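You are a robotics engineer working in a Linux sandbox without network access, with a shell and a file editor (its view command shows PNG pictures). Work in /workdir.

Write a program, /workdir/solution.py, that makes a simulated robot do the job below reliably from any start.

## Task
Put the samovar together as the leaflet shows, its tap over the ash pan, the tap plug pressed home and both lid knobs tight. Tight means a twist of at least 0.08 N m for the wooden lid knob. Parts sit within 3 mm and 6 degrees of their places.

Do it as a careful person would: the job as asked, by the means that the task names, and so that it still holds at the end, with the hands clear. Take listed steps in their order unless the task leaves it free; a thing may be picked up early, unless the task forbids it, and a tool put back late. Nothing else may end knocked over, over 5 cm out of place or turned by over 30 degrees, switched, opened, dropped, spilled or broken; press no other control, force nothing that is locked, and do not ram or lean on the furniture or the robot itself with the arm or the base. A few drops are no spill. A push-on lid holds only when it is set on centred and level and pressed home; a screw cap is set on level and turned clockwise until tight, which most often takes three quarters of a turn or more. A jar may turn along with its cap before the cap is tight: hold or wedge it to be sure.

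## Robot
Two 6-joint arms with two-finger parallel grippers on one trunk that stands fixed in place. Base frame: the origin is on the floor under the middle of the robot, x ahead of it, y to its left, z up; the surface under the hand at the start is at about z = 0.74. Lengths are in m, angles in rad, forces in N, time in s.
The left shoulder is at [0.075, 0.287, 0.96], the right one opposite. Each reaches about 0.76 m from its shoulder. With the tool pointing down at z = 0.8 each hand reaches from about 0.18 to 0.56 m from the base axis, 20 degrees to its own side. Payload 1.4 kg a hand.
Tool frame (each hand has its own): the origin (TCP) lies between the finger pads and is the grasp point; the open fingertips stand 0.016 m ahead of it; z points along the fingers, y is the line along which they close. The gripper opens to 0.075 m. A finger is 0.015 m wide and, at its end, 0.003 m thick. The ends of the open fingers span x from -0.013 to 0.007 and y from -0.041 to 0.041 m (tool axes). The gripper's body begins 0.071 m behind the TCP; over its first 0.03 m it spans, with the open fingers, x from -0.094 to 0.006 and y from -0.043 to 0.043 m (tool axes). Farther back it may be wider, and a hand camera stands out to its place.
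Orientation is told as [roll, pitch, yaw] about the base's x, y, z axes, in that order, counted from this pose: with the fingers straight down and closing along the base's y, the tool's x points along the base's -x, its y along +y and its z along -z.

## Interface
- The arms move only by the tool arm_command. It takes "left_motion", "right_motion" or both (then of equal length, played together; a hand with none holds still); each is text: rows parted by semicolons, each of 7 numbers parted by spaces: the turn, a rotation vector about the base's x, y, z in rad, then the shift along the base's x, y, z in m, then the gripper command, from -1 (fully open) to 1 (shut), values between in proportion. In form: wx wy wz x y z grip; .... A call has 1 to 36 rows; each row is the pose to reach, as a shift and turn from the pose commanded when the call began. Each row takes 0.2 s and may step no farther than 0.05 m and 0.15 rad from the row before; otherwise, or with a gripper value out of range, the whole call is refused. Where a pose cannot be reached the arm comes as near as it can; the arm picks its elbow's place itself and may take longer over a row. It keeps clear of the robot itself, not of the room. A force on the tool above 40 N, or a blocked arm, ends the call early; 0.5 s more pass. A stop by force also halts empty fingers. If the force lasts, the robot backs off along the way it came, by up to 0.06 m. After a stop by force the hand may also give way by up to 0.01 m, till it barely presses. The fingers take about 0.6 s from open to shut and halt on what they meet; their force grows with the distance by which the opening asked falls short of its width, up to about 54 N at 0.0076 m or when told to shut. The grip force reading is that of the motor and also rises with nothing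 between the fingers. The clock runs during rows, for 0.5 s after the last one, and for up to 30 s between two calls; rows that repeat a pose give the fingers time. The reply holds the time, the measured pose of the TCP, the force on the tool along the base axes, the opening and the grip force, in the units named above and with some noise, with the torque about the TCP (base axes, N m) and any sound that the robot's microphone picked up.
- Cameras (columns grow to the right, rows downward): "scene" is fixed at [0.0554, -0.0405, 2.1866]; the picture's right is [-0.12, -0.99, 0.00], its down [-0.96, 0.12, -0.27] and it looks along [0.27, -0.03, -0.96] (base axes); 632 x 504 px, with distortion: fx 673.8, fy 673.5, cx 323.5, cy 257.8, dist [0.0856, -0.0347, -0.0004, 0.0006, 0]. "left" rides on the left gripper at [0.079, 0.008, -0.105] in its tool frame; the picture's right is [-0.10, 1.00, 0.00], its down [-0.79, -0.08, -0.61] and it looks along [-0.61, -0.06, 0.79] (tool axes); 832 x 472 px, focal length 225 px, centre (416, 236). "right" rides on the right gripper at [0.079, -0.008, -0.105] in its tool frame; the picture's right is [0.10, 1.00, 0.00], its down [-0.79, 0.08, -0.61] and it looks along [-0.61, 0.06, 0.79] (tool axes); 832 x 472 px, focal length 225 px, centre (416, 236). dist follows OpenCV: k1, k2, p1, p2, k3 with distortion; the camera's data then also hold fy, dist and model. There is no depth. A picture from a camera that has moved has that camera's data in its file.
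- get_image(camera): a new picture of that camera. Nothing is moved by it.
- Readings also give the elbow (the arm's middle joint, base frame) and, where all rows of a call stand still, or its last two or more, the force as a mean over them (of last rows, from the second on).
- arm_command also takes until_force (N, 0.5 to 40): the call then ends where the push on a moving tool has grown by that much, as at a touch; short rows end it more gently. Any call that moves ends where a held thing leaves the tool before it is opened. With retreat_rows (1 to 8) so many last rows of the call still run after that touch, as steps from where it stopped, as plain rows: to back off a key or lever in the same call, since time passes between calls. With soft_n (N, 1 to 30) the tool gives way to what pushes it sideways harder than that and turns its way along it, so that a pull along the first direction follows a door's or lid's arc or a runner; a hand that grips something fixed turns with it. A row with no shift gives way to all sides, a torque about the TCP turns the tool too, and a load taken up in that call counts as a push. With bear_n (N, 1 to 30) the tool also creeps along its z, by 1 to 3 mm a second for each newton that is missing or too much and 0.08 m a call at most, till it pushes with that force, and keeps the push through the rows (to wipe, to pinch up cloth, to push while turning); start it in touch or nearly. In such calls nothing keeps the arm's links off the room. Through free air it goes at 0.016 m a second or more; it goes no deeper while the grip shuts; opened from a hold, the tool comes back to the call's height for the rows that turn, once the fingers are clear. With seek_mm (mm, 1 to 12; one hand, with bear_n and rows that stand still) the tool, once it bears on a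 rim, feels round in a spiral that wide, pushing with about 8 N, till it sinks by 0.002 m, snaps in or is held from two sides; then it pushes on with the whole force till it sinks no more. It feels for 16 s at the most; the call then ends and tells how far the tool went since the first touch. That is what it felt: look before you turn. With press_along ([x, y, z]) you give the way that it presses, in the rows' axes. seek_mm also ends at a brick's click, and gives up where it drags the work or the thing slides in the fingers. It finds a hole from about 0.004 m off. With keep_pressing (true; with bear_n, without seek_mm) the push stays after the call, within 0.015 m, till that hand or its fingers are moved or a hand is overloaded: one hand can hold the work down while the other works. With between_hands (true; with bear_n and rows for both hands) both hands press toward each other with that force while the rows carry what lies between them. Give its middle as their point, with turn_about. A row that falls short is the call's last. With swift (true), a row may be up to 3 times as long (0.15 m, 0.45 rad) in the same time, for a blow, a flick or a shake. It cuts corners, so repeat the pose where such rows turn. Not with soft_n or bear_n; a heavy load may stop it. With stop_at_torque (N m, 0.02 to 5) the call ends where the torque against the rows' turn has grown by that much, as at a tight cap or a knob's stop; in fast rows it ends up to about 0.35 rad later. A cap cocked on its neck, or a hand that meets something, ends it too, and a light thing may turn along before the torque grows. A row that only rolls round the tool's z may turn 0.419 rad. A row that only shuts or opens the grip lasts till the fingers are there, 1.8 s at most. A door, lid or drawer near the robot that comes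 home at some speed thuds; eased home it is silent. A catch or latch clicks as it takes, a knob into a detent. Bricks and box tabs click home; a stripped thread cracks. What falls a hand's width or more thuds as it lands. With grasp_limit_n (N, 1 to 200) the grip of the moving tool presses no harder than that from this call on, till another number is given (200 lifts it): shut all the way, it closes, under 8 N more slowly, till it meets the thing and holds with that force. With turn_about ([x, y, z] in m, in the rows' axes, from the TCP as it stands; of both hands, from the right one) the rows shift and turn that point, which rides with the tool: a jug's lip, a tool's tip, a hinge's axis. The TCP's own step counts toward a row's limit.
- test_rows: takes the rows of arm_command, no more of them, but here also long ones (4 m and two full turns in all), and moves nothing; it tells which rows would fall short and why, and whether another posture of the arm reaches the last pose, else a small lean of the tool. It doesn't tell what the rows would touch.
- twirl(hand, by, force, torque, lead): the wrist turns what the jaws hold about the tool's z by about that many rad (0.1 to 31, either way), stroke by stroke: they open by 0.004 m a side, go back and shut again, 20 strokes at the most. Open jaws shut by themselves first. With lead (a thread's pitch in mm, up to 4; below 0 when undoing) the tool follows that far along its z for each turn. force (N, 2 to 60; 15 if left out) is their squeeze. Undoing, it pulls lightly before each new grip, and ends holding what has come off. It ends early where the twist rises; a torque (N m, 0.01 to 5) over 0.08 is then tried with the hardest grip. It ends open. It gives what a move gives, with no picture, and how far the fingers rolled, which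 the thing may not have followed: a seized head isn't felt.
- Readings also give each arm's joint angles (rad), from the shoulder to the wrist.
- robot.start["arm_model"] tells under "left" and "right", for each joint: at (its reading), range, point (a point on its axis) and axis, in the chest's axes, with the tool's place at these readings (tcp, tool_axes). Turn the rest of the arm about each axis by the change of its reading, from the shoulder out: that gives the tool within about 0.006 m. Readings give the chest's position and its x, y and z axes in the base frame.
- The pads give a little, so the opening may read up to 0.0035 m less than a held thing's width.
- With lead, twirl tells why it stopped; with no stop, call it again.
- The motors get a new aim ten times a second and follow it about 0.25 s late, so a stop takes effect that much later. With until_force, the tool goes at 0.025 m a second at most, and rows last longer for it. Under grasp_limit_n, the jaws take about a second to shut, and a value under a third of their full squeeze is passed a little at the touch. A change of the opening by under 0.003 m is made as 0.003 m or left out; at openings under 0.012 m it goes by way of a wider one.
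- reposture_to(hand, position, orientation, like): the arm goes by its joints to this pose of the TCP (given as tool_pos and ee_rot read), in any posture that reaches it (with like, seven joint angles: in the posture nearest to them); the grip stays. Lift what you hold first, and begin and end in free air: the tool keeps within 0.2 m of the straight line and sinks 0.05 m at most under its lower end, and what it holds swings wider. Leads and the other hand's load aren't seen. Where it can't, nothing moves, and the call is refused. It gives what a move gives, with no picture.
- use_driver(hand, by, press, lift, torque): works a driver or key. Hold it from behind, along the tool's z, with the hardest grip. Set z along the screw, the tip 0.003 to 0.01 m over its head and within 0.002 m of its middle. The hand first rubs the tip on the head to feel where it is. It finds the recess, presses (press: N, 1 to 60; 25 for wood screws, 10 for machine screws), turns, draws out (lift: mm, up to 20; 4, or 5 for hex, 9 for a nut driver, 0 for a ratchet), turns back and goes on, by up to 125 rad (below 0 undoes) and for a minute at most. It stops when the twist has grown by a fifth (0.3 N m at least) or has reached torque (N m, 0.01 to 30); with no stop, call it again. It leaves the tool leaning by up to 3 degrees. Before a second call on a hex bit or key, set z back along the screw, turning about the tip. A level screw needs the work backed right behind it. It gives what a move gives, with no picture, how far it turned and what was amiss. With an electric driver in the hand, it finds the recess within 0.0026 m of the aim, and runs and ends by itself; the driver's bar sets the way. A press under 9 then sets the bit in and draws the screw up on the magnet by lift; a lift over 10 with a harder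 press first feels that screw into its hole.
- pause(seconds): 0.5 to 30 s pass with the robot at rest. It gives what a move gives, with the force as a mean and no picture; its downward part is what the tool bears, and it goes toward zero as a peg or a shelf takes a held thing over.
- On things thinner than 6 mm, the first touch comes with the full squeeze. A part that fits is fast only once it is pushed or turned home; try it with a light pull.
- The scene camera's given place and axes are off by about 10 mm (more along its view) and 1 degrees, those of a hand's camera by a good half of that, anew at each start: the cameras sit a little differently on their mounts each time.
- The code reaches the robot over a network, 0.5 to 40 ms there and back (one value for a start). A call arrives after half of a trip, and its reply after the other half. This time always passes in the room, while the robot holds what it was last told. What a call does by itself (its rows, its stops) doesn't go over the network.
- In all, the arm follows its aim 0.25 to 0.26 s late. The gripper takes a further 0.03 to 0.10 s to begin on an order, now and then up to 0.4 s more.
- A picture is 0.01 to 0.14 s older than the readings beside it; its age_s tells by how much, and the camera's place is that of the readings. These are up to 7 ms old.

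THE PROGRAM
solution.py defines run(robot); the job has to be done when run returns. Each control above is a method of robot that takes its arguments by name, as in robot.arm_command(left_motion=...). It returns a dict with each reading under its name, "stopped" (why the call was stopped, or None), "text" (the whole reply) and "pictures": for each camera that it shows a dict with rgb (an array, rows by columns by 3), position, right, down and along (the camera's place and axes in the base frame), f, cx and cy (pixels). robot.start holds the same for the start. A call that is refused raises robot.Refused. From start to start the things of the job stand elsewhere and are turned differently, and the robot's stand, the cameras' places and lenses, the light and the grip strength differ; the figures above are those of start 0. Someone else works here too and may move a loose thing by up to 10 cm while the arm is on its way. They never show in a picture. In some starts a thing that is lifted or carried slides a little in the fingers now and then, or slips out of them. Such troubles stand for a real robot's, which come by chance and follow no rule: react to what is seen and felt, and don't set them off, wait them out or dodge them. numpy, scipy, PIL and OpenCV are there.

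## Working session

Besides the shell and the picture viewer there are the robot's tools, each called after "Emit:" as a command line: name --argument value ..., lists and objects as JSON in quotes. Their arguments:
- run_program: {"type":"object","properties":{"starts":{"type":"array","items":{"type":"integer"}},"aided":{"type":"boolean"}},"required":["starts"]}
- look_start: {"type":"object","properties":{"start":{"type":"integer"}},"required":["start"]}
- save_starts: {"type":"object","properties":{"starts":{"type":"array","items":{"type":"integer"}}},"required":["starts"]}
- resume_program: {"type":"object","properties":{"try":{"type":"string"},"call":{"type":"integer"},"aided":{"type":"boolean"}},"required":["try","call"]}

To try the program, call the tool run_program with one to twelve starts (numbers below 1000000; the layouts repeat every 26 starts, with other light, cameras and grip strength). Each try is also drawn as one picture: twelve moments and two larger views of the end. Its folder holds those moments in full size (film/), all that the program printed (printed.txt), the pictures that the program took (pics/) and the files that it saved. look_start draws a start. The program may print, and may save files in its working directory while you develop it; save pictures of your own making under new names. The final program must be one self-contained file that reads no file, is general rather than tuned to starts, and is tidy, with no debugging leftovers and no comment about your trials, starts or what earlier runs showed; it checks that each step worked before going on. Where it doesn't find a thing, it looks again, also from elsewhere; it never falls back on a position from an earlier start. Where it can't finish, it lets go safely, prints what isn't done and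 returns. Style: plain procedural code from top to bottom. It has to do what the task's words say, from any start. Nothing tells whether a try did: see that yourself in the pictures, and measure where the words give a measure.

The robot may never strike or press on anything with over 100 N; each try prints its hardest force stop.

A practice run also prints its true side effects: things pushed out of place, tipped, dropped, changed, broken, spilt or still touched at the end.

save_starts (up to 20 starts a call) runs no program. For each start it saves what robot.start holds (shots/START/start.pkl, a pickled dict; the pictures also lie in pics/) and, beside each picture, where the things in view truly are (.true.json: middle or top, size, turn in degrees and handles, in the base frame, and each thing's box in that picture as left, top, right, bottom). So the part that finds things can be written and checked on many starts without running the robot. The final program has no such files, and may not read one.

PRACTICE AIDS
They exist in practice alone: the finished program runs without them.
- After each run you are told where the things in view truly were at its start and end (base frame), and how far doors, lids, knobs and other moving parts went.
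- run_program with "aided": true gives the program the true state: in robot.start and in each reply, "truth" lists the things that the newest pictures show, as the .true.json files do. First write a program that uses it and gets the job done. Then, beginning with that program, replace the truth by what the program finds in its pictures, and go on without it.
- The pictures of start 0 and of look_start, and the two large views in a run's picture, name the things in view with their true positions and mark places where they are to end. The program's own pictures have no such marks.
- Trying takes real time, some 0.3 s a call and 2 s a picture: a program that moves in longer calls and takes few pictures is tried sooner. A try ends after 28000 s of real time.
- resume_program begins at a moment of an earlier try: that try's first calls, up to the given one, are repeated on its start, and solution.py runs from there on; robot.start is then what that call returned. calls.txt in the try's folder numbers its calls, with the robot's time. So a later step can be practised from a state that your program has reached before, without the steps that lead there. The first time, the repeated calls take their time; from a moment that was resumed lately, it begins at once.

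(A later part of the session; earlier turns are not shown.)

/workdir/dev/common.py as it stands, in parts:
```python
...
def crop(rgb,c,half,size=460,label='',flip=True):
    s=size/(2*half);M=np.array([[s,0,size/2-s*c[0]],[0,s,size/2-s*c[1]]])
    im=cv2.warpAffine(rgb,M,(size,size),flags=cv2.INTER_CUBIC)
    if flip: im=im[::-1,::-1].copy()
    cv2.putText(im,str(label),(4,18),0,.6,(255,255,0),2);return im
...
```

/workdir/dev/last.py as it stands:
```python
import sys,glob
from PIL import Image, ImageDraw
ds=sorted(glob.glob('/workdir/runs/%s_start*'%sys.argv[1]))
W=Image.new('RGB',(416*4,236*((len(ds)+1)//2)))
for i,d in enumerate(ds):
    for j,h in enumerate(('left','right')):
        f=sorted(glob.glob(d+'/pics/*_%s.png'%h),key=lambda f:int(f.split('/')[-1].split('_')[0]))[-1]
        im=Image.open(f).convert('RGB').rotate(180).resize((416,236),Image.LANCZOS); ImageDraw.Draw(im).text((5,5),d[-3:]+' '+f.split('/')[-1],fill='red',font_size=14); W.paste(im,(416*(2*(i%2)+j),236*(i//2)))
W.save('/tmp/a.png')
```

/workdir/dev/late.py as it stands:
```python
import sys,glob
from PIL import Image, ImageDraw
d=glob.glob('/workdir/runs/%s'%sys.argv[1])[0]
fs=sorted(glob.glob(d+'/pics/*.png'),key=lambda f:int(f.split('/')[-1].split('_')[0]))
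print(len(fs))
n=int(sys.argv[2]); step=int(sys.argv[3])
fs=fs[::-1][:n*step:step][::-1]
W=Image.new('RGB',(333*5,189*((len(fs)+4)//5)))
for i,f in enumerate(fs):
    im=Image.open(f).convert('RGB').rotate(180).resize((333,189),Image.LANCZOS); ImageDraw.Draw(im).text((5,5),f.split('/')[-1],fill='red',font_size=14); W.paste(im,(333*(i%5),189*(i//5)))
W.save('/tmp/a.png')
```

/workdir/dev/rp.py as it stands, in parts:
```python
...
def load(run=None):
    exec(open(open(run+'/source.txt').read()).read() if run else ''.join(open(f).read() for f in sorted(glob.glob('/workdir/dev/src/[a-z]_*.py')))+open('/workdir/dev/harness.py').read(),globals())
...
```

View /tmp/a.png

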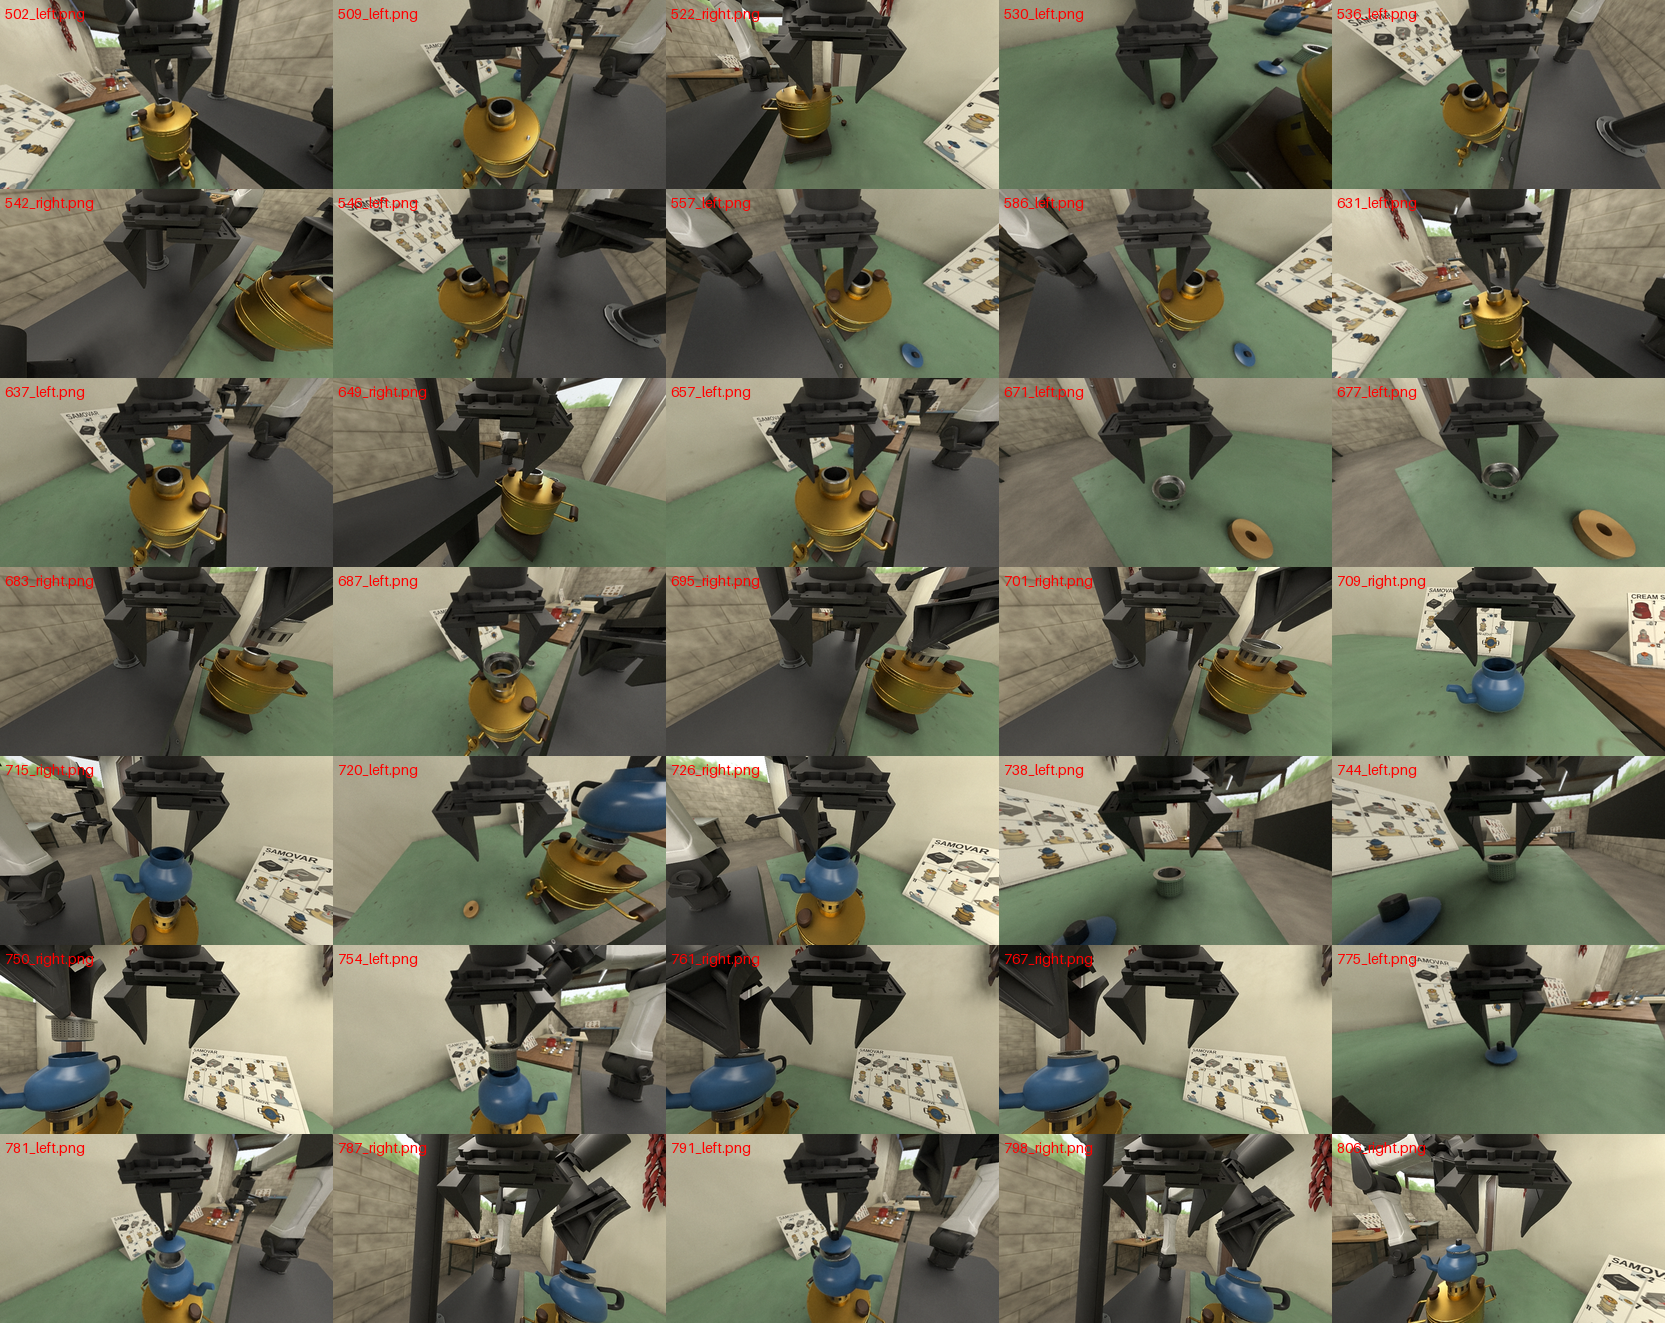

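```bash
cd /workdir; ls runs/046_start110/pics | head -8; cat runs/046_start110/pics/637_left.json 2>/dev/null | head -30; tail -30 runs/046_start110/calls.txt | cut -c1-200; grep -n "def park" -A22 solution.py; grep -n "def choose_site" -A45 solution.py
```

```text
000_left.json
000_left.png
000_right.json
000_right.png
000_scene.json
000_scene.png
004_right.json
004_right.png
{"position": [0.2304, 0.1466, 1.0439], "right": [0.879, 0.4763, -0.0206], "down": [0.3219, -0.5608, 0.7628], "along": [0.3518, -0.6771, -0.6463], "f": 224.9, "cx": 416.0, "cy": 236.0, "age_s": 0.139}721 1333.7 s arm_command
722 1333.8 s get_image
723 1339.6 s arm_command
724 1339.6 s get_image
725 1345.7 s arm_command
726 1345.8 s get_image
727 1345.9 s get_image
728 1347.9 s arm_command
729 1347.9 s get_image
730 1348.1 s get_image
731 1350.4 s arm_command
732 1350.4 s get_image
733 1350.5 s get_image
734 1352.7 s arm_command
735 1352.7 s get_image
736 1352.9 s get_image
737 1354.8 s arm_command
738 1356.7 s arm_command
739 1357.9 s arm_command
740 1357.9 s get_image
741 1358.0 s get_image
742 1359.3 s arm_command
743 1360.5 s arm_command
744 1363.0 s arm_command
745 1365.8 s arm_command
746 1368.3 s arm_command
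747 1368.3 s get_image
748 1368.5 s get_image
749 1379.0 s arm_command
750 1383.8 s arm_command
1168:def parked(hand):
1169-    return inverse(hand, tool_pose(hand, 0.95, 0.25, 0.99, 0, 0.15))
1170-
1171-
1172:def park(hand):
1173-    travel(hand, parked(hand))
1174-
1175-
1176-# ---------------------------------------------------------------- looking round
1177-
1178-SURVEY = [(-.7, .27, 1.0, .7, 0), (-.6, .42, 1.0, .3, .3), (-.15, .47, 1.0, -.3, .55), (.2, .42, 1.0, -.1, .4),
1179-          (.3, .33, 1.0, -1.3, .2), (.2, .25, 1.04, -.2, .3)]
1180-LANDMARKS = ["lid", "grate", "block", "teapot", "firebox", "cap"]
1181-
1182-
1183-def picture(hand):
1184-    return make_view(hand, S.robot.get_image(camera=hand)["pictures"][hand]["rgb"])
1185-
1186-
1187-def sweep(hand, jitter=0):
1188-    """Pictures of the table from all over one arm's side."""
1189-    park(OTHER[hand])
1190-    S.drive[hand].opening = OPEN
1191-    views = []
1192-    for stop in SURVEY + jitter * S.dice.uniform(-1, 1, (len(SURVEY), 5)) * [0.15, 0.02, 0.01, 0.3, 0.1]:
1193-        q = inverse(hand, shift(z=np.arange(0, 0.2, 0.02)) @ tool_pose(hand, *stop))
1194-        q = q[(leeway(q) > 0.02) & (clearance(hand, q, OPEN) > 0.025)]
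1602:def choose_site():
1603-    """Picks the place, within easy reach of both hands, where the samovar is to stand. Gives what is in the way."""
1604-    sites = [shift(max(S.edge + 0.073, 0.28) + x, y, TABLE) @ spin(np.radians(turn))
1605-             for x, y, turn in product((0, .013, .025, .045, .07), np.arange(-.14, .17, .02), (150, 165, 180, 195))]
1606-    sites = [site for site in sites if (site @ shift(y=-0.19))[0, 3] > 0.275
1607-             and apply(site, SHAPES["firebox"].edges[:, :3])[:, 0].min() > S.edge + 0.011]
1608-    here = {name: {hand: reach_costs(hand, name, squared(where(name))) for hand in SIDE} for name in STEPS}
1609-    guesses = []
1610-    for S.site in sites:
1611-        guesses.append(sum(50 if name == "block" else 1 for name in on_site(S.site)))
1612-        for name in STEPS:
1613-            seat = seat_of(name)
1614-            there = {hand: reach_costs(hand, name, seat) + fitting_cost(hand, name, seat) for hand in SIDE}
1615-            guesses[-1] += carry_cost(here[name], there)
1616-    costs = np.full(len(sites), np.inf)
1617-    for rank, i in enumerate(np.argsort(guesses)[:120]):
1618-        if guesses[i] + min(0.3 * rank, 8) < costs.min():
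1619-            costs[i] = rehearse(sites[i], here)[0]
1620-    _, blocking = rehearse(sites[costs.argmin()], here)
1621-    return blocking
1622-
1623-
1624-# ---------------------------------------------------------------- picking up and putting down
1625-
1626-def line_to(hand, T, pace=0.04):
1627-    """Rows that take the tool straight to a pose nearby."""
1628-    now = where(hand)
1629-    shares = np.linspace(0, 1, 6)[1:, None]
1630-    poses = pose(rot(shares * rvec(T @ inv(now))) @ now[:3, :3], now[:3, 3] + shares * (T - now)[:3, 3])
1631-    return glide([S.arm[hand].q, *np.clip(joints_for(hand, poses), LOWEST + 0.02, HIGHEST - 0.02)], pace)
1632-
1633-
1634-def centre_in_jaws(hand, name, way):
1635-    """Tells the filter that the shut jaws have centred and squared a part."""
1636-    T = inv(where(hand)) @ where(name)
1637-    across, heading = T[1, :3], np.cross(way.T[:3, 1], [0, 0, 1])
1638-    H = np.array([[*across, *np.cross(way.point, across)],
1639-                  [0, 0, 0, *np.cross([0, 0, 1], across)],
1640-                  [0, 0, 0, *np.cross(heading, across)]])
1641-    miss = -np.array([apply(T, way.point[None])[0, 1], across[2], across @ heading])
1642-    constrain(name, hand, H, miss, [0.0004, 0.012, 0.012 if way.flat else 1])
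1643-
1644-
1645-def loosen(name, slip, pitch):
1646-    """A held part may have slid along the pads and turned between them."""
1647-    lever = adjoint(inv(S.offset[name]) @ PADS)
```

```bash
cd /workdir; cat > dev/tapview.py <<'E'
"""For each try: the latest left-hand pictures that look down on the tap side of the samovar."""
import sys,glob,json
import numpy as np
from PIL import Image, ImageDraw
ds=sorted(glob.glob('/workdir/runs/%s_start*'%sys.argv[1]))
W=Image.new('RGB',(420*4,420*((len(ds)+3)//4)))
for i,d in enumerate(ds):
    fs=sorted(glob.glob(d+'/pics/*_left.png'),key=lambda f:int(f.split('/')[-1].split('_')[0]))
    best=None
    for k,f in enumerate(fs):
        if k<0.55*len(fs): continue
        try: c=json.load(open(f[:-4]+'.json'))
        except Exception: continue
        im=np.array(Image.open(f).convert('HSV').rotate(180))
        gold=(im[...,0]>18)&(im[...,0]<42)&(im[...,1]>170)&(im[...,2]>60)
        if gold.sum()<4000 or c['along'][1]>-0.7: continue
        ys,xs=np.nonzero(gold); cy,cx=np.median(ys),np.median(xs)
        if cy>335: continue
        best=(f,cx,cy)
    if best is None: continue
    f,cx,cy=best
    im=Image.open(f).convert('RGB').rotate(180).crop((int(cx-130),int(cy-85),int(cx+130),int(cy+175))).resize((420,420),Image.LANCZOS)
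    im=im.point(lambda v:255*(v/255)**0.7)
    ImageDraw.Draw(im).text((5,5),d[-3:]+' '+f.split('/')[-1]+' of '+fs[-1].split('/')[-1][:4],fill='red',font_size=14); W.paste(im,(420*(i%4),420*(i//4)))
W.save('/tmp/a.png')
E
python dev/tapview.py 046
```

```text
(no output)
```

View /tmp/a.png

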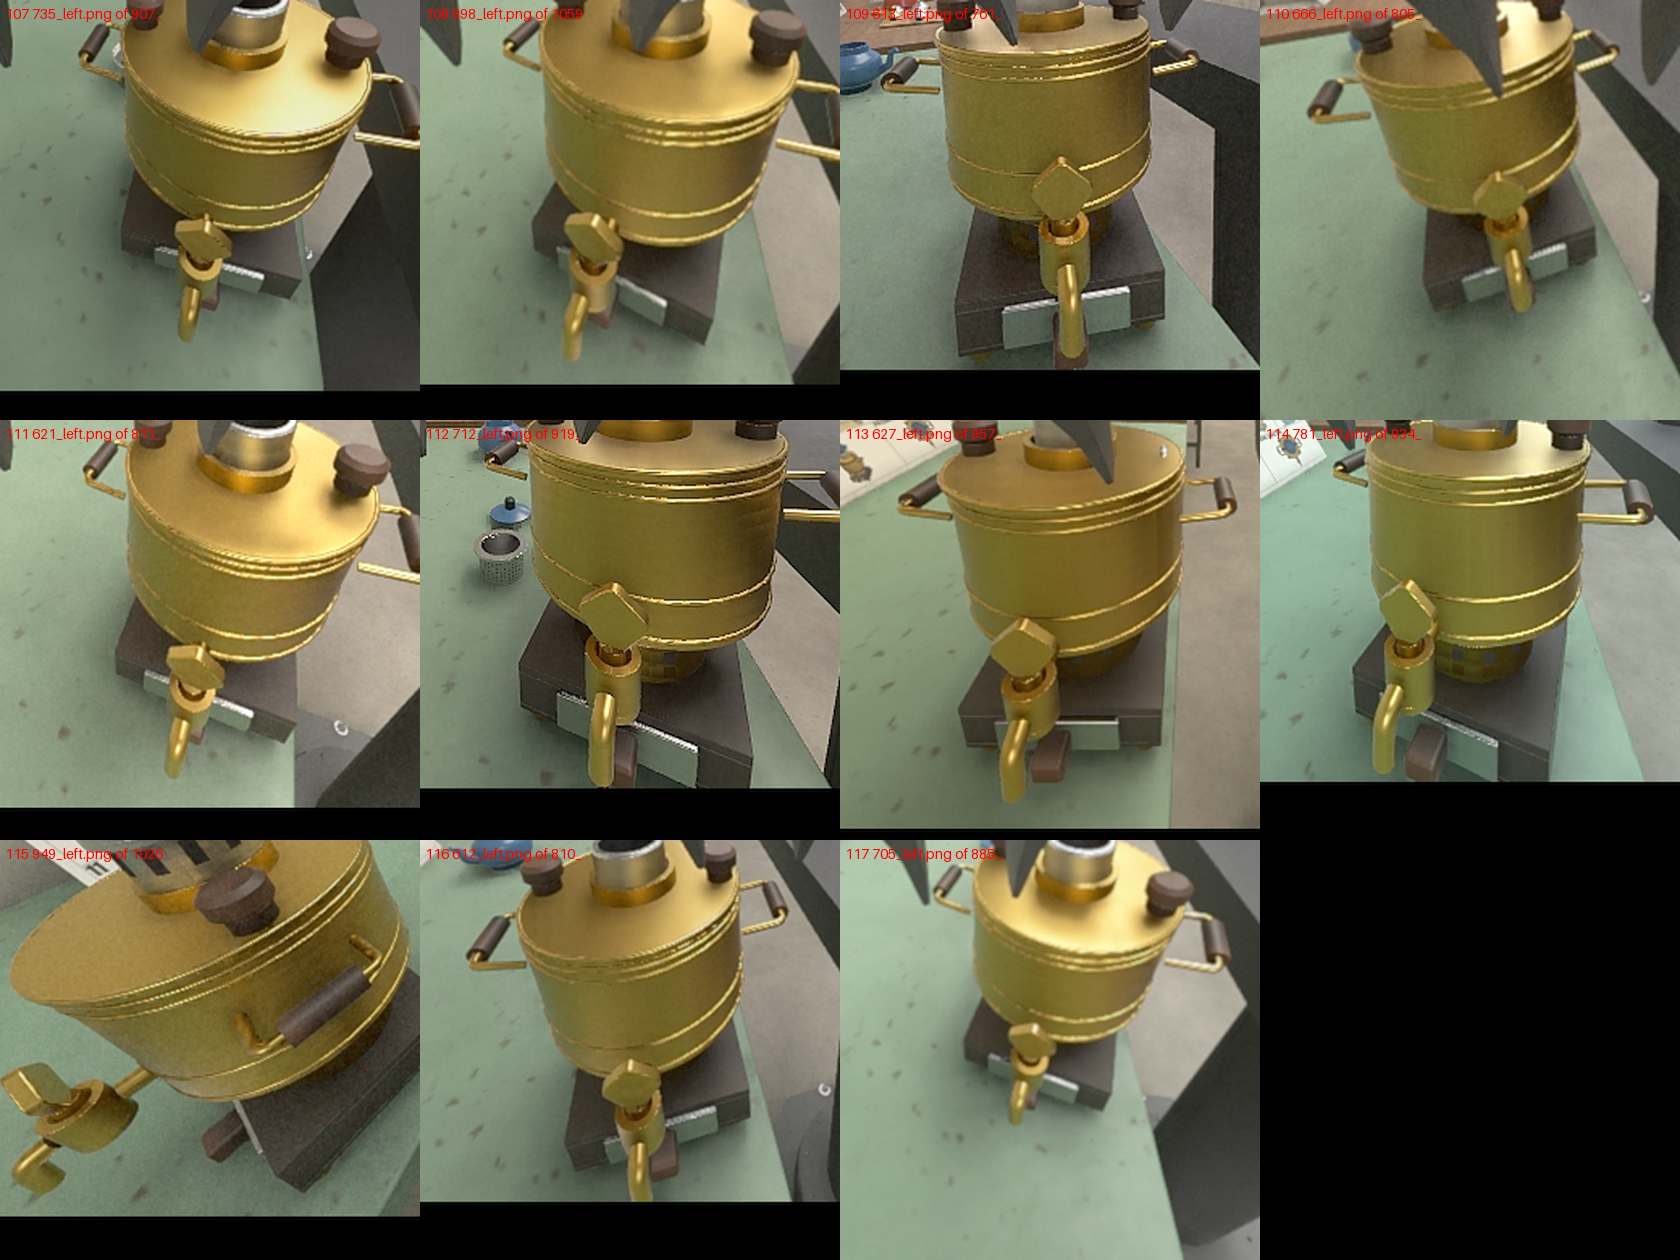

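```bash
cd /workdir; python dev/late.py 046_start118 35 4
```

```text
304
```

View /tmp/a.png

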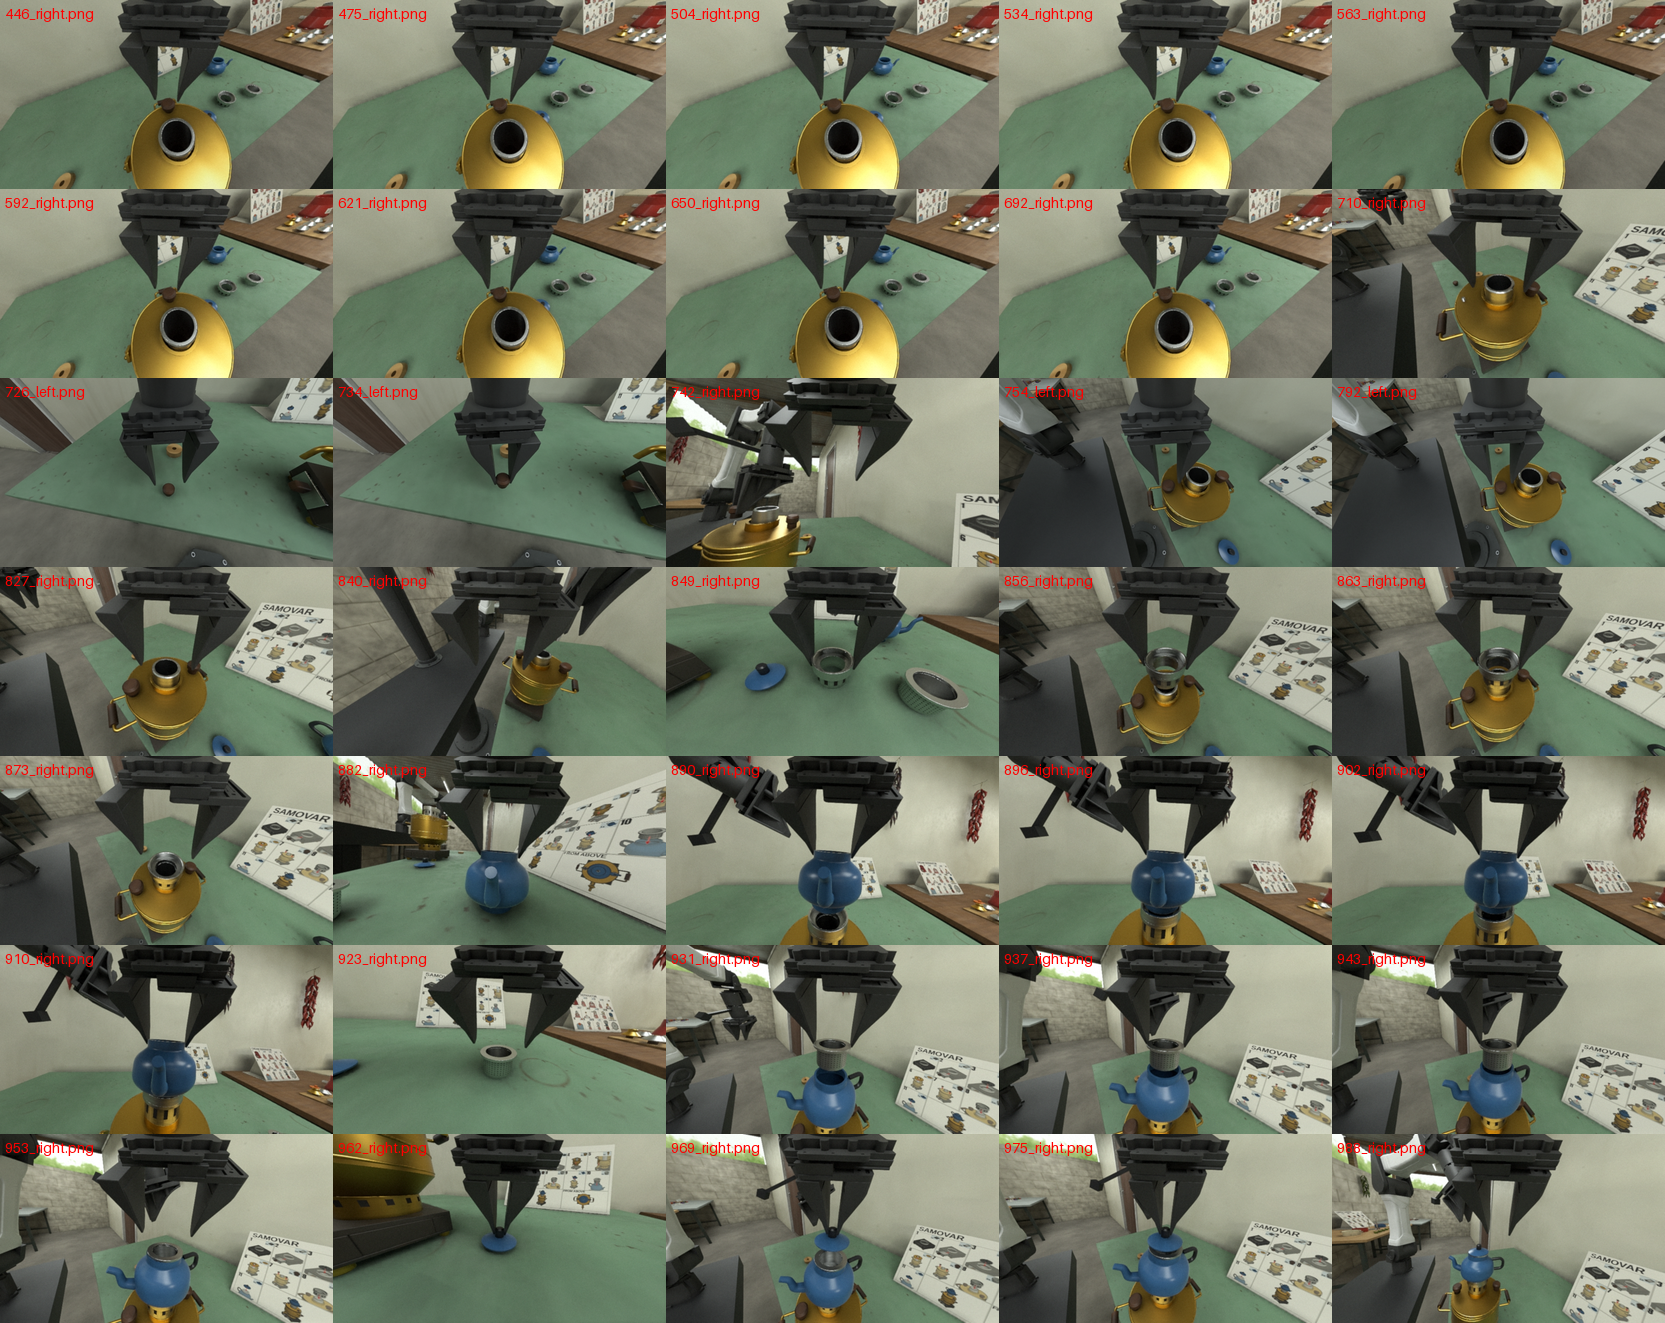

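Emit:
run_program --starts '[119,120,121,122,123,124,125,126,127,128,129,130]'

```text
start 119: the program ran to its end; ended at 1329 s after 755 calls; force stops 0; side effects: none; picture: runs/047_start119/film.png
truly, at the start (base frame, m): samovar firebox middle [0.523, -0.041, 0.768], turned -18.0 degrees; ash pan middle [0.341, 0.156, 0.752], turned 2.0 degrees; fire grate middle [0.623, 0.404, 0.75], turned 52.0 degrees; brass boiler middle [0.557, 0.192, 0.826], turned -83.0 degrees; boiler lid middle [0.565, -0.225, 0.751], turned -83.0 degrees; teapot crown middle [0.344, -0.147, 0.759], turned -65.0 degrees; enamel teapot middle [0.539, -0.419, 0.778], turned -10.0 degrees; tea strainer middle [0.392, 0.016, 0.756], turned -29.0 degrees; enamel teapot lid middle [0.406, -0.26, 0.754], turned -109.0 degrees; tap plug middle [0.521, 0.347, 0.769], turned -57.0 degrees; wooden lid knob middle [0.334, 0.275, 0.751], turned -142.0 degrees; wooden lid knob middle [0.457, 0.417, 0.751], turned 149.0 degrees; key block middle [0.521, 0.347, 0.748], turned -57.0 degrees
truly, at the end (base frame, m): samovar firebox middle [0.319, 0.123, 0.768], turned -178.0 degrees; ash pan middle [0.318, 0.146, 0.766], turned -178.0 degrees; brass boiler middle [0.318, 0.147, 0.87], turned 180.0 degrees; boiler lid middle [0.317, 0.121, 0.924], turned 0.0 degrees; teapot crown middle [0.318, 0.122, 0.954], turned -38.0 degrees; enamel teapot middle [0.319, 0.122, 1.001], turned 179.0 degrees; tea strainer middle [0.319, 0.123, 1.026], turned -47.0 degrees; enamel teapot lid middle [0.319, 0.123, 1.05], turned -50.0 degrees; wooden lid knob middle [0.261, 0.122, 0.934], turned 158.0 degrees; wooden lid knob middle [0.373, 0.121, 0.934], turned 176.0 degrees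; key block middle [0.524, 0.349, 0.748], turned -58.0 degrees
The samovar is put together.

start 120: the program ran to its end; ended at 1578 s after 913 calls; force stops 0; side effects: none; picture: runs/047_start120/film.png
truly, at the start (base frame, m): samovar firebox middle [0.595, 0.059, 0.768], turned 23.0 degrees; ash pan middle [0.399, 0.088, 0.752], turned -21.0 degrees; fire grate middle [0.373, 0.219, 0.75], turned 92.0 degrees; brass boiler middle [0.616, 0.26, 0.826], turned -88.0 degrees; boiler lid middle [0.527, -0.127, 0.751], turned 84.0 degrees; teapot crown middle [0.314, -0.096, 0.759], turned -24.0 degrees; enamel teapot middle [0.551, -0.378, 0.778], turned -112.0 degrees; tea strainer middle [0.34, -0.319, 0.756], turned 5.0 degrees; enamel teapot lid middle [0.372, -0.224, 0.754], turned 53.0 degrees; tap plug middle [0.367, 0.295, 0.769], turned -100.0 degrees; wooden lid knob middle [0.305, 0.2, 0.751], turned 97.0 degrees; wooden lid knob middle [0.447, 0.226, 0.751], turned -59.0 degrees; key block middle [0.367, 0.295, 0.748], turned -100.0 degrees
truly, at the end (base frame, m): samovar firebox middle [0.339, -0.053, 0.768], turned 166.0 degrees; brass boiler middle [0.345, -0.026, 0.87], turned 166.0 degrees; boiler lid middle [0.34, -0.051, 0.924], turned 166.0 degrees; teapot crown middle [0.339, -0.051, 0.954], turned -23.0 degrees; enamel teapot middle [0.341, -0.052, 1.001], turned 167.0 degrees; tea strainer middle [0.341, -0.051, 1.026], turned 97.0 degrees; enamel teapot lid middle [0.341, -0.051, 1.05], turned 85.0 degrees; wooden lid knob middle [0.286, -0.037, 0.934], turned -36.0 degrees; wooden lid knob middle [0.394, -0.065, 0.934], turned 108.0 degrees; key block middle [0.367, 0.294, 0.748], turned -100.0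 degrees
The samovar is put together.

start 121: the program ran to its end; ended at 1645 s after 986 calls; force stops 0; side effects: none; picture: runs/047_start121/film.png
truly, at the start (base frame, m): samovar firebox middle [0.506, 0.115, 0.768], turned -63.0 degrees; ash pan middle [0.482, 0.388, 0.752], turned -87.0 degrees; fire grate middle [0.605, 0.593, 0.75], turned 173.0 degrees; brass boiler middle [0.689, 0.334, 0.826], turned -91.0 degrees; boiler lid middle [0.621, -0.067, 0.751], turned -168.0 degrees; teapot crown middle [0.373, -0.269, 0.759], turned -8.0 degrees; enamel teapot middle [0.552, -0.29, 0.778], turned -106.0 degrees; tea strainer middle [0.374, 0.052, 0.756], turned 161.0 degrees; enamel teapot lid middle [0.381, -0.112, 0.754], turned -15.0 degrees; tap plug middle [0.364, 0.346, 0.769], turned -91.0 degrees; wooden lid knob middle [0.428, 0.249, 0.751], turned 22.0 degrees; wooden lid knob middle [0.631, 0.509, 0.751], turned 35.0 degrees; key block middle [0.364, 0.346, 0.748], turned -91.0 degrees
truly, at the end (base frame, m): samovar firebox middle [0.379, 0.086, 0.768], turned -164.0 degrees; ash pan middle [0.375, 0.109, 0.766], turned -164.0 degrees; brass boiler middle [0.372, 0.113, 0.87], turned -163.0 degrees; boiler lid middle [0.38, 0.086, 0.924], turned -163.0 degrees; teapot crown middle [0.381, 0.088, 0.954], turned -26.0 degrees; enamel teapot middle [0.382, 0.087, 1.001], turned -163.0 degrees; tea strainer middle [0.382, 0.087, 1.026], turned 165.0 degrees; enamel teapot lid middle [0.382, 0.087, 1.05], turned 0.0 degrees; tap plug middle [0.353, 0.178, 0.857], turned -164.0 degrees; wooden lid knob middle [0.434, 0.102, 0.934], turned 115.0 degrees; wooden lid knob middle [0.327, 0.07, 0.934], turned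 50.0 degrees; key block middle [0.367, 0.346, 0.748], turned -91.0 degrees
Trying again, since the right arm stopped in row 6 (right hand): the held thing left the tool.
Trying again, since the crown is not where it was.
The samovar is put together.

start 122: the program ran to its end; ended at 1507 s after 875 calls; force stops 0; side effects: none; picture: runs/047_start122/film.png
truly, at the start (base frame, m): samovar firebox middle [0.542, 0.024, 0.768], turned -60.0 degrees; ash pan middle [0.366, 0.068, 0.752], turned -139.0 degrees; fire grate middle [0.571, 0.437, 0.75], turned 97.0 degrees; brass boiler middle [0.573, 0.265, 0.826], turned -100.0 degrees; boiler lid middle [0.557, -0.166, 0.751], turned 161.0 degrees; teapot crown middle [0.39, -0.135, 0.759], turned 25.0 degrees; enamel teapot middle [0.533, -0.379, 0.778], turned -143.0 degrees; tea strainer middle [0.328, -0.382, 0.756], turned -22.0 degrees; enamel teapot lid middle [0.366, -0.253, 0.754], turned -123.0 degrees; tap plug middle [0.326, 0.312, 0.769], turned -94.0 degrees; wooden lid knob middle [0.307, 0.233, 0.751], turned 161.0 degrees; wooden lid knob middle [0.505, 0.532, 0.751], turned -39.0 degrees; key block middle [0.326, 0.312, 0.748], turned -94.0 degrees
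truly, at the end (base frame, m): samovar firebox middle [0.331, 0.063, 0.768], turned 166.0 degrees; ash pan middle [0.336, 0.086, 0.766], turned 166.0 degrees; brass boiler middle [0.338, 0.088, 0.87], turned 166.0 degrees; boiler lid middle [0.331, 0.062, 0.924], turned 166.0 degrees; teapot crown middle [0.332, 0.063, 0.954], turned 41.0 degrees; enamel teapot middle [0.332, 0.064, 1.001], turned 166.0 degrees; tea strainer middle [0.332, 0.066, 1.026], turned 99.0 degrees; enamel teapot lid middle [0.331, 0.066, 1.05], turned -91.0 degrees; tap plug middle [0.354, 0.154, 0.857], turned 166.0 degrees; wooden lid knob middle [0.385, 0.049, 0.934], turned -151.0 degrees; wooden lid knob middle [0.277, 0.075, 0.934], turned 22.0 degrees
The samovar is put together.

start 123: the program ran to its end; ended at 1510 s after 839 calls; force stops 0; side effects: none; picture: runs/047_start123/film.png
truly, at the start (base frame, m): samovar firebox middle [0.568, 0.059, 0.768], turned 85.0 degrees; ash pan middle [0.525, 0.262, 0.752], turned 158.0 degrees; fire grate middle [0.388, 0.183, 0.75], turned 39.0 degrees; brass boiler middle [0.746, 0.264, 0.826], turned -172.0 degrees; boiler lid middle [0.48, -0.168, 0.751], turned 3.0 degrees; teapot crown middle [0.321, -0.153, 0.759], turned 122.0 degrees; enamel teapot middle [0.459, -0.42, 0.778], turned 0.0 degrees; tea strainer middle [0.435, 0.035, 0.756], turned -46.0 degrees; enamel teapot lid middle [0.328, -0.385, 0.754], turned 87.0 degrees; tap plug middle [0.458, 0.386, 0.769], turned -52.0 degrees; wooden lid knob middle [0.598, 0.392, 0.751], turned -152.0 degrees; wooden lid knob middle [0.318, 0.097, 0.751], turned 135.0 degrees; key block middle [0.458, 0.386, 0.748], turned -52.0 degrees
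truly, at the end (base frame, m): samovar firebox middle [0.325, 0.097, 0.768], turned 180.0 degrees; brass boiler middle [0.325, 0.123, 0.87], turned -180.0 degrees; boiler lid middle [0.323, 0.097, 0.924], turned 1.0 degrees; teapot crown middle [0.324, 0.097, 0.954], turned 138.0 degrees; enamel teapot middle [0.324, 0.098, 1.001], turned -180.0 degrees; tea strainer middle [0.324, 0.099, 1.026], turned -92.0 degrees; enamel teapot lid middle [0.323, 0.099, 1.05], turned -167.0 degrees; wooden lid knob middle [0.267, 0.096, 0.934], turned 28.0 degrees; wooden lid knob middle [0.379, 0.098, 0.934], turned 76.0 degrees
Trying again, since the right arm stopped in row 6 (right hand): the held thing left the tool.
The samovar is put together.

start 124: the program ran to its end; ended at 1388 s after 784 calls; force stops 0; side effects: none; picture: runs/047_start124/film.png
truly, at the start (base frame, m): samovar firebox middle [0.542, -0.007, 0.768], turned -83.0 degrees; ash pan middle [0.318, 0.208, 0.752], turned -52.0 degrees; fire grate middle [0.567, 0.397, 0.75], turned -168.0 degrees; brass boiler middle [0.59, 0.201, 0.826], turned 92.0 degrees; boiler lid middle [0.543, -0.179, 0.751], turned 7.0 degrees; teapot crown middle [0.408, -0.115, 0.759], turned 168.0 degrees; enamel teapot middle [0.538, -0.411, 0.778], turned 51.0 degrees; tea strainer middle [0.344, -0.302, 0.756], turned -81.0 degrees; enamel teapot lid middle [0.259, 0.045, 0.754], turned 41.0 degrees; tap plug middle [0.44, 0.34, 0.769], turned -104.0 degrees; wooden lid knob middle [0.382, 0.026, 0.751], turned -91.0 degrees; wooden lid knob middle [0.453, 0.189, 0.751], turned -77.0 degrees; key block middle [0.44, 0.34, 0.748], turned -104.0 degrees
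truly, at the end (base frame, m): samovar firebox middle [0.315, 0.14, 0.768], turned -180.0 degrees; brass boiler middle [0.314, 0.166, 0.87], turned -180.0 degrees; boiler lid middle [0.314, 0.14, 0.924], turned 0.0 degrees; teapot crown middle [0.315, 0.141, 0.954], turned -177.0 degrees; enamel teapot middle [0.315, 0.141, 1.001], turned 180.0 degrees; tea strainer middle [0.316, 0.139, 1.026], turned 25.0 degrees; enamel teapot lid middle [0.316, 0.138, 1.05], turned 85.0 degrees; wooden lid knob middle [0.37, 0.141, 0.934], turned -32.0 degrees; wooden lid knob middle [0.258, 0.14, 0.934], turned -62.0 degrees
Trying again, since the firebox moved as the fingers shut.
The samovar is put together.

start 125: the program ran to its end; ended at 1407 s after 829 calls; force stops 0; side effects: none; picture: runs/047_start125/film.png
truly, at the start (base frame, m): samovar firebox middle [0.604, -0.021, 0.768], turned -98.0 degrees; ash pan middle [0.387, 0.186, 0.752], turned -115.0 degrees; fire grate middle [0.449, 0.48, 0.75], turned 145.0 degrees; brass boiler middle [0.605, 0.18, 0.826], turned -92.0 degrees; boiler lid middle [0.509, -0.224, 0.751], turned 23.0 degrees; teapot crown middle [0.474, 0.019, 0.759], turned 166.0 degrees; enamel teapot middle [0.532, -0.414, 0.778], turned -156.0 degrees; tea strainer middle [0.313, -0.215, 0.756], turned -152.0 degrees; enamel teapot lid middle [0.359, -0.096, 0.754], turned -26.0 degrees; tap plug middle [0.475, 0.371, 0.769], turned -77.0 degrees; wooden lid knob middle [0.288, -0.045, 0.751], turned 69.0 degrees; wooden lid knob middle [0.696, 0.314, 0.751], turned 101.0 degrees; key block middle [0.475, 0.371, 0.748], turned -77.0 degrees
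truly, at the end (base frame, m): samovar firebox middle [0.32, 0.089, 0.768], turned -178.0 degrees; ash pan middle [0.32, 0.112, 0.766], turned -178.0 degrees; brass boiler middle [0.321, 0.116, 0.87], turned -178.0 degrees; boiler lid middle [0.322, 0.091, 0.924], turned 3.0 degrees; teapot crown middle [0.322, 0.091, 0.954], turned 152.0 degrees; enamel teapot middle [0.324, 0.091, 1.001], turned -176.0 degrees; tea strainer middle [0.324, 0.09, 1.026], turned -135.0 degrees; enamel teapot lid middle [0.324, 0.089, 1.05], turned -37.0 degrees; tap plug middle [0.318, 0.184, 0.857], turned 2.0 degrees; wooden lid knob middle [0.378, 0.094, 0.934], turned 177.0 degrees; wooden lid knob middle [0.267, 0.088, 0.934], turned 29.0 degrees; key block middle [0.476, 0.371, 0.748], turned -77.0 degrees
The samovar is put together.

start 126: the program ran to its end; ended at 1378 s after 790 calls; force stops 0; side effects: none; picture: runs/047_start126/film.png
truly, at the start (base frame, m): samovar firebox middle [0.519, -0.023, 0.768], turned -80.0 degrees; ash pan middle [0.37, 0.018, 0.752], turned -28.0 degrees; fire grate middle [0.56, 0.41, 0.75], turned 144.0 degrees; brass boiler middle [0.637, 0.198, 0.826], turned 71.0 degrees; boiler lid middle [0.423, -0.241, 0.751], turned 9.0 degrees; teapot crown middle [0.228, -0.061, 0.759], turned -34.0 degrees; enamel teapot middle [0.54, -0.459, 0.778], turned 67.0 degrees; tea strainer middle [0.252, -0.185, 0.756], turned -52.0 degrees; enamel teapot lid middle [0.365, -0.427, 0.754], turned -110.0 degrees; tap plug middle [0.389, 0.323, 0.769], turned -67.0 degrees; wooden lid knob middle [0.353, 0.17, 0.751], turned -2.0 degrees; wooden lid knob middle [0.267, 0.409, 0.751], turned 23.0 degrees; key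 block middle [0.389, 0.323, 0.748], turned -67.0 degrees
truly, at the end (base frame, m): samovar firebox middle [0.28, 0.163, 0.768], turned -179.0 degrees; ash pan middle [0.279, 0.186, 0.766], turned -179.0 degrees; brass boiler middle [0.279, 0.187, 0.87], turned 179.0 degrees; boiler lid middle [0.28, 0.161, 0.924], turned 0.0 degrees; enamel teapot middle [0.28, 0.161, 1.001], turned 180.0 degrees; tea strainer middle [0.279, 0.161, 1.026], turned 11.0 degrees; enamel teapot lid middle [0.28, 0.161, 1.05], turned -4.0 degrees; tap plug middle [0.28, 0.255, 0.857], turned -2.0 degrees; wooden lid knob middle [0.224, 0.161, 0.934], turned -33.0 degrees; wooden lid knob middle [0.336, 0.161, 0.934], turned -36.0 degrees; key block middle [0.388, 0.323, 0.748], turned -67.0 degrees
Trying again, since the left arm fell short.
The samovar is put together.

start 127: the program ran to its end; ended at 1361 s after 758 calls; force stops 0; side effects: none; picture: runs/047_start127/film.png
truly, at the start (base frame, m): samovar firebox middle [0.506, 0.117, 0.768], turned -51.0 degrees; ash pan middle [0.273, 0.495, 0.752], turned 161.0 degrees; fire grate middle [0.522, 0.565, 0.75], turned 151.0 degrees; brass boiler middle [0.616, 0.362, 0.826], turned -171.0 degrees; boiler lid middle [0.57, -0.076, 0.751], turned 90.0 degrees; teapot crown middle [0.408, -0.072, 0.759], turned -131.0 degrees; enamel teapot middle [0.519, -0.27, 0.778], turned -119.0 degrees; tea strainer middle [0.33, 0.068, 0.756], turned -172.0 degrees; enamel teapot lid middle [0.282, -0.019, 0.754], turned -103.0 degrees; tap plug middle [0.288, 0.372, 0.769], turned -55.0 degrees; wooden lid knob middle [0.465, 0.293, 0.751], turned 42.0 degrees; wooden lid knob middle [0.446,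 0.241, 0.751], turned 145.0 degrees; key block middle [0.288, 0.372, 0.748], turned -55.0 degrees
truly, at the end (base frame, m): samovar firebox middle [0.353, 0.107, 0.768], turned -179.0 degrees; ash pan middle [0.354, 0.13, 0.766], turned -179.0 degrees; brass boiler middle [0.352, 0.132, 0.87], turned -179.0 degrees; boiler lid middle [0.354, 0.106, 0.924], turned -179.0 degrees; teapot crown middle [0.353, 0.106, 0.954], turned -132.0 degrees; enamel teapot middle [0.353, 0.106, 1.001], turned -178.0 degrees; tea strainer middle [0.353, 0.105, 1.026], turned -140.0 degrees; enamel teapot lid middle [0.353, 0.106, 1.05], turned -72.0 degrees; tap plug middle [0.351, 0.199, 0.857], turned -1.0 degrees; wooden lid knob middle [0.298, 0.105, 0.934], turned 14.0 degrees; wooden lid knob middle [0.41, 0.107, 0.934], turned 41.0 degrees; key block middle [0.29, 0.372, 0.748], turned -55.0 degrees; cone disc middle [0.405, -0.837, 0.773], turned -90.0 degrees; cone disc middle [0.327, -0.881, 0.773], turned -90.0 degrees
The samovar is put together.

start 128: the program ran to its end; ended at 1488 s after 824 calls; force stops 0; side effects: none; picture: runs/047_start128/film.png
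truly, at the start (base frame, m): samovar firebox middle [0.505, 0.079, 0.768], turned 10.0 degrees; ash pan middle [0.323, 0.223, 0.752], turned 98.0 degrees; fire grate middle [0.386, 0.547, 0.75], turned 83.0 degrees; brass boiler middle [0.549, 0.299, 0.826], turned -157.0 degrees; boiler lid middle [0.478, -0.085, 0.751], turned 90.0 degrees; teapot crown middle [0.332, 0.099, 0.759], turned 118.0 degrees; enamel teapot middle [0.498, -0.336, 0.778], turned -91.0 degrees; tea strainer middle [0.294, -0.061, 0.756], turned -86.0 degrees; enamel teapot lid middle [0.239, -0.281, 0.754], turned -111.0 degrees; tap plug middle [0.326, 0.452, 0.769], turned -63.0 degrees; wooden lid knob middle [0.201, 0.214, 0.751], turned -63.0 degrees; wooden lid knob middle [0.234, 0.303, 0.751], turned 106.0 degrees; key block middle [0.326, 0.452, 0.748], turned -63.0 degrees
truly, at the end (base frame, m): samovar firebox middle [0.298, 0.113, 0.768], turned -180.0 degrees; ash pan middle [0.299, 0.136, 0.766], turned -180.0 degrees; brass boiler middle [0.298, 0.138, 0.87], turned -179.0 degrees; boiler lid middle [0.298, 0.112, 0.924], turned -179.0 degrees; teapot crown middle [0.299, 0.112, 0.954], turned 164.0 degrees; enamel teapot middle [0.3, 0.111, 1.001], turned -179.0 degrees; tea strainer middle [0.3, 0.11, 1.026], turned 1.0 degrees; enamel teapot lid middle [0.3, 0.11, 1.05], turned -50.0 degrees; tap plug middle [0.297, 0.206, 0.857], turned -179.0 degrees; wooden lid knob middle [0.242, 0.111, 0.934], turned 133.0 degrees; wooden lid knob middle [0.354, 0.112, 0.934], turned -134.0 degrees; key block middle [0.326, 0.453, 0.748], turned -62.0 degrees
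Trying again, since the left arm stopped in row 9 (left hand): the held thing left the tool.
Trying again, since the strainer is not where it was.
The samovar is put together.

start 129: the program ran to its end; ended at 1548 s after 955 calls; force stops 0; side effects: none; picture: runs/047_start129/film.png
truly, at the start (base frame, m): samovar firebox middle [0.537, 0.047, 0.768], turned 160.0 degrees; ash pan middle [0.417, 0.22, 0.752], turned -52.0 degrees; fire grate middle [0.531, 0.376, 0.75], turned 52.0 degrees; brass boiler middle [0.733, 0.273, 0.826], turned 95.0 degrees; boiler lid middle [0.529, -0.199, 0.751], turned 172.0 degrees; teapot crown middle [0.384, -0.087, 0.759], turned 120.0 degrees; enamel teapot middle [0.496, -0.428, 0.778], turned -32.0 degrees; tea strainer middle [0.383, 0.021, 0.756], turned -33.0 degrees; enamel teapot lid middle [0.36, -0.288, 0.754], turned 167.0 degrees; tap plug middle [0.405, 0.369, 0.769], turned -58.0 degrees; wooden lid knob middle [0.312, 0.019, 0.751], turned 26.0 degrees; wooden lid knob middle [0.306, 0.251, 0.751], turned 99.0 degrees; key block middle [0.405, 0.368, 0.748], turned -58.0 degrees
truly, at the end (base frame, m): samovar firebox middle [0.328, 0.15, 0.768], turned -179.0 degrees; brass boiler middle [0.328, 0.174, 0.87], turned -180.0 degrees; boiler lid middle [0.327, 0.149, 0.924], turned -179.0 degrees; teapot crown middle [0.328, 0.148, 0.954], turned 166.0 degrees; enamel teapot middle [0.329, 0.149, 1.001], turned 179.0 degrees; tea strainer middle [0.329, 0.149, 1.026], turned -34.0 degrees; enamel teapot lid middle [0.329, 0.149, 1.05], turned -164.0 degrees; wooden lid knob middle [0.271, 0.148, 0.934], turned 43.0 degrees; wooden lid knob middle [0.383, 0.149, 0.934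], turned 147.0 degrees; key block middle [0.406, 0.367, 0.748], turned -58.0 degrees
Trying again, since the boiler is not where it was.
Trying again, since the crown does not go in.
The samovar is put together.

start 130: the program ran to its end; ended at 1338 s after 758 calls; force stops 0; side effects: none; picture: runs/047_start130/film.png
truly, at the start (base frame, m): samovar firebox middle [0.51, -0.035, 0.768], turned -98.0 degrees; ash pan middle [0.306, -0.049, 0.752], turned -87.0 degrees; fire grate middle [0.363, 0.367, 0.75], turned -149.0 degrees; brass boiler middle [0.623, 0.202, 0.826], turned -94.0 degrees; boiler lid middle [0.538, -0.219, 0.751], turned 94.0 degrees; teapot crown middle [0.321, -0.151, 0.759], turned -98.0 degrees; enamel teapot middle [0.459, -0.499, 0.778], turned -99.0 degrees; tea strainer middle [0.274, -0.442, 0.756], turned 140.0 degrees; enamel teapot lid middle [0.407, -0.291, 0.754], turned -91.0 degrees; tap plug middle [0.392, 0.201, 0.769], turned -119.0 degrees; wooden lid knob middle [0.29, 0.215, 0.751], turned 28.0 degrees; wooden lid knob middle [0.307, 0.093, 0.751], turned 18.0 degrees; key block middle [0.392, 0.201, 0.748], turned -119.0 degrees
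truly, at the end (base frame, m): samovar firebox middle [0.307, -0.052, 0.768], turned 150.0 degrees; brass boiler middle [0.321, -0.032, 0.87], turned 148.0 degrees; boiler lid middle [0.307, -0.053, 0.924], turned 147.0 degrees; teapot crown middle [0.307, -0.054, 0.954], turned -85.0 degrees; enamel teapot middle [0.307, -0.053, 1.001], turned 148.0 degrees; tea strainer middle [0.308, -0.052, 1.026], turned -72.0 degrees; enamel teapot lid middle [0.308, -0.053, 1.05], turned -49.0 degrees; tap plug middle [0.357, 0.025, 0.857], turned 148.0 degrees; wooden lid knob middle [0.26, -0.023, 0.934], turned -34.0 degrees; wooden lid knob middle [0.355, -0.083, 0.934], turned 61.0 degrees
The samovar is put together.
```

```bash
cd /workdir; python dev/tapview.py 047; cp /tmp/a.png /tmp/tap047.png; python dev/last.py 047; cp /tmp/a.png /tmp/last047.png
python - <<'E'
from PIL import Image
im=Image.open('/workdir/runs/046_start118/pics/726_left.png').convert('RGB').rotate(180).crop((600,120,832,400)).resize((696,840),Image.LANCZOS).point(lambda v:255*(v/255)**0.6); im.save('/tmp/p118.png')
E
```

```text
(no output)
```

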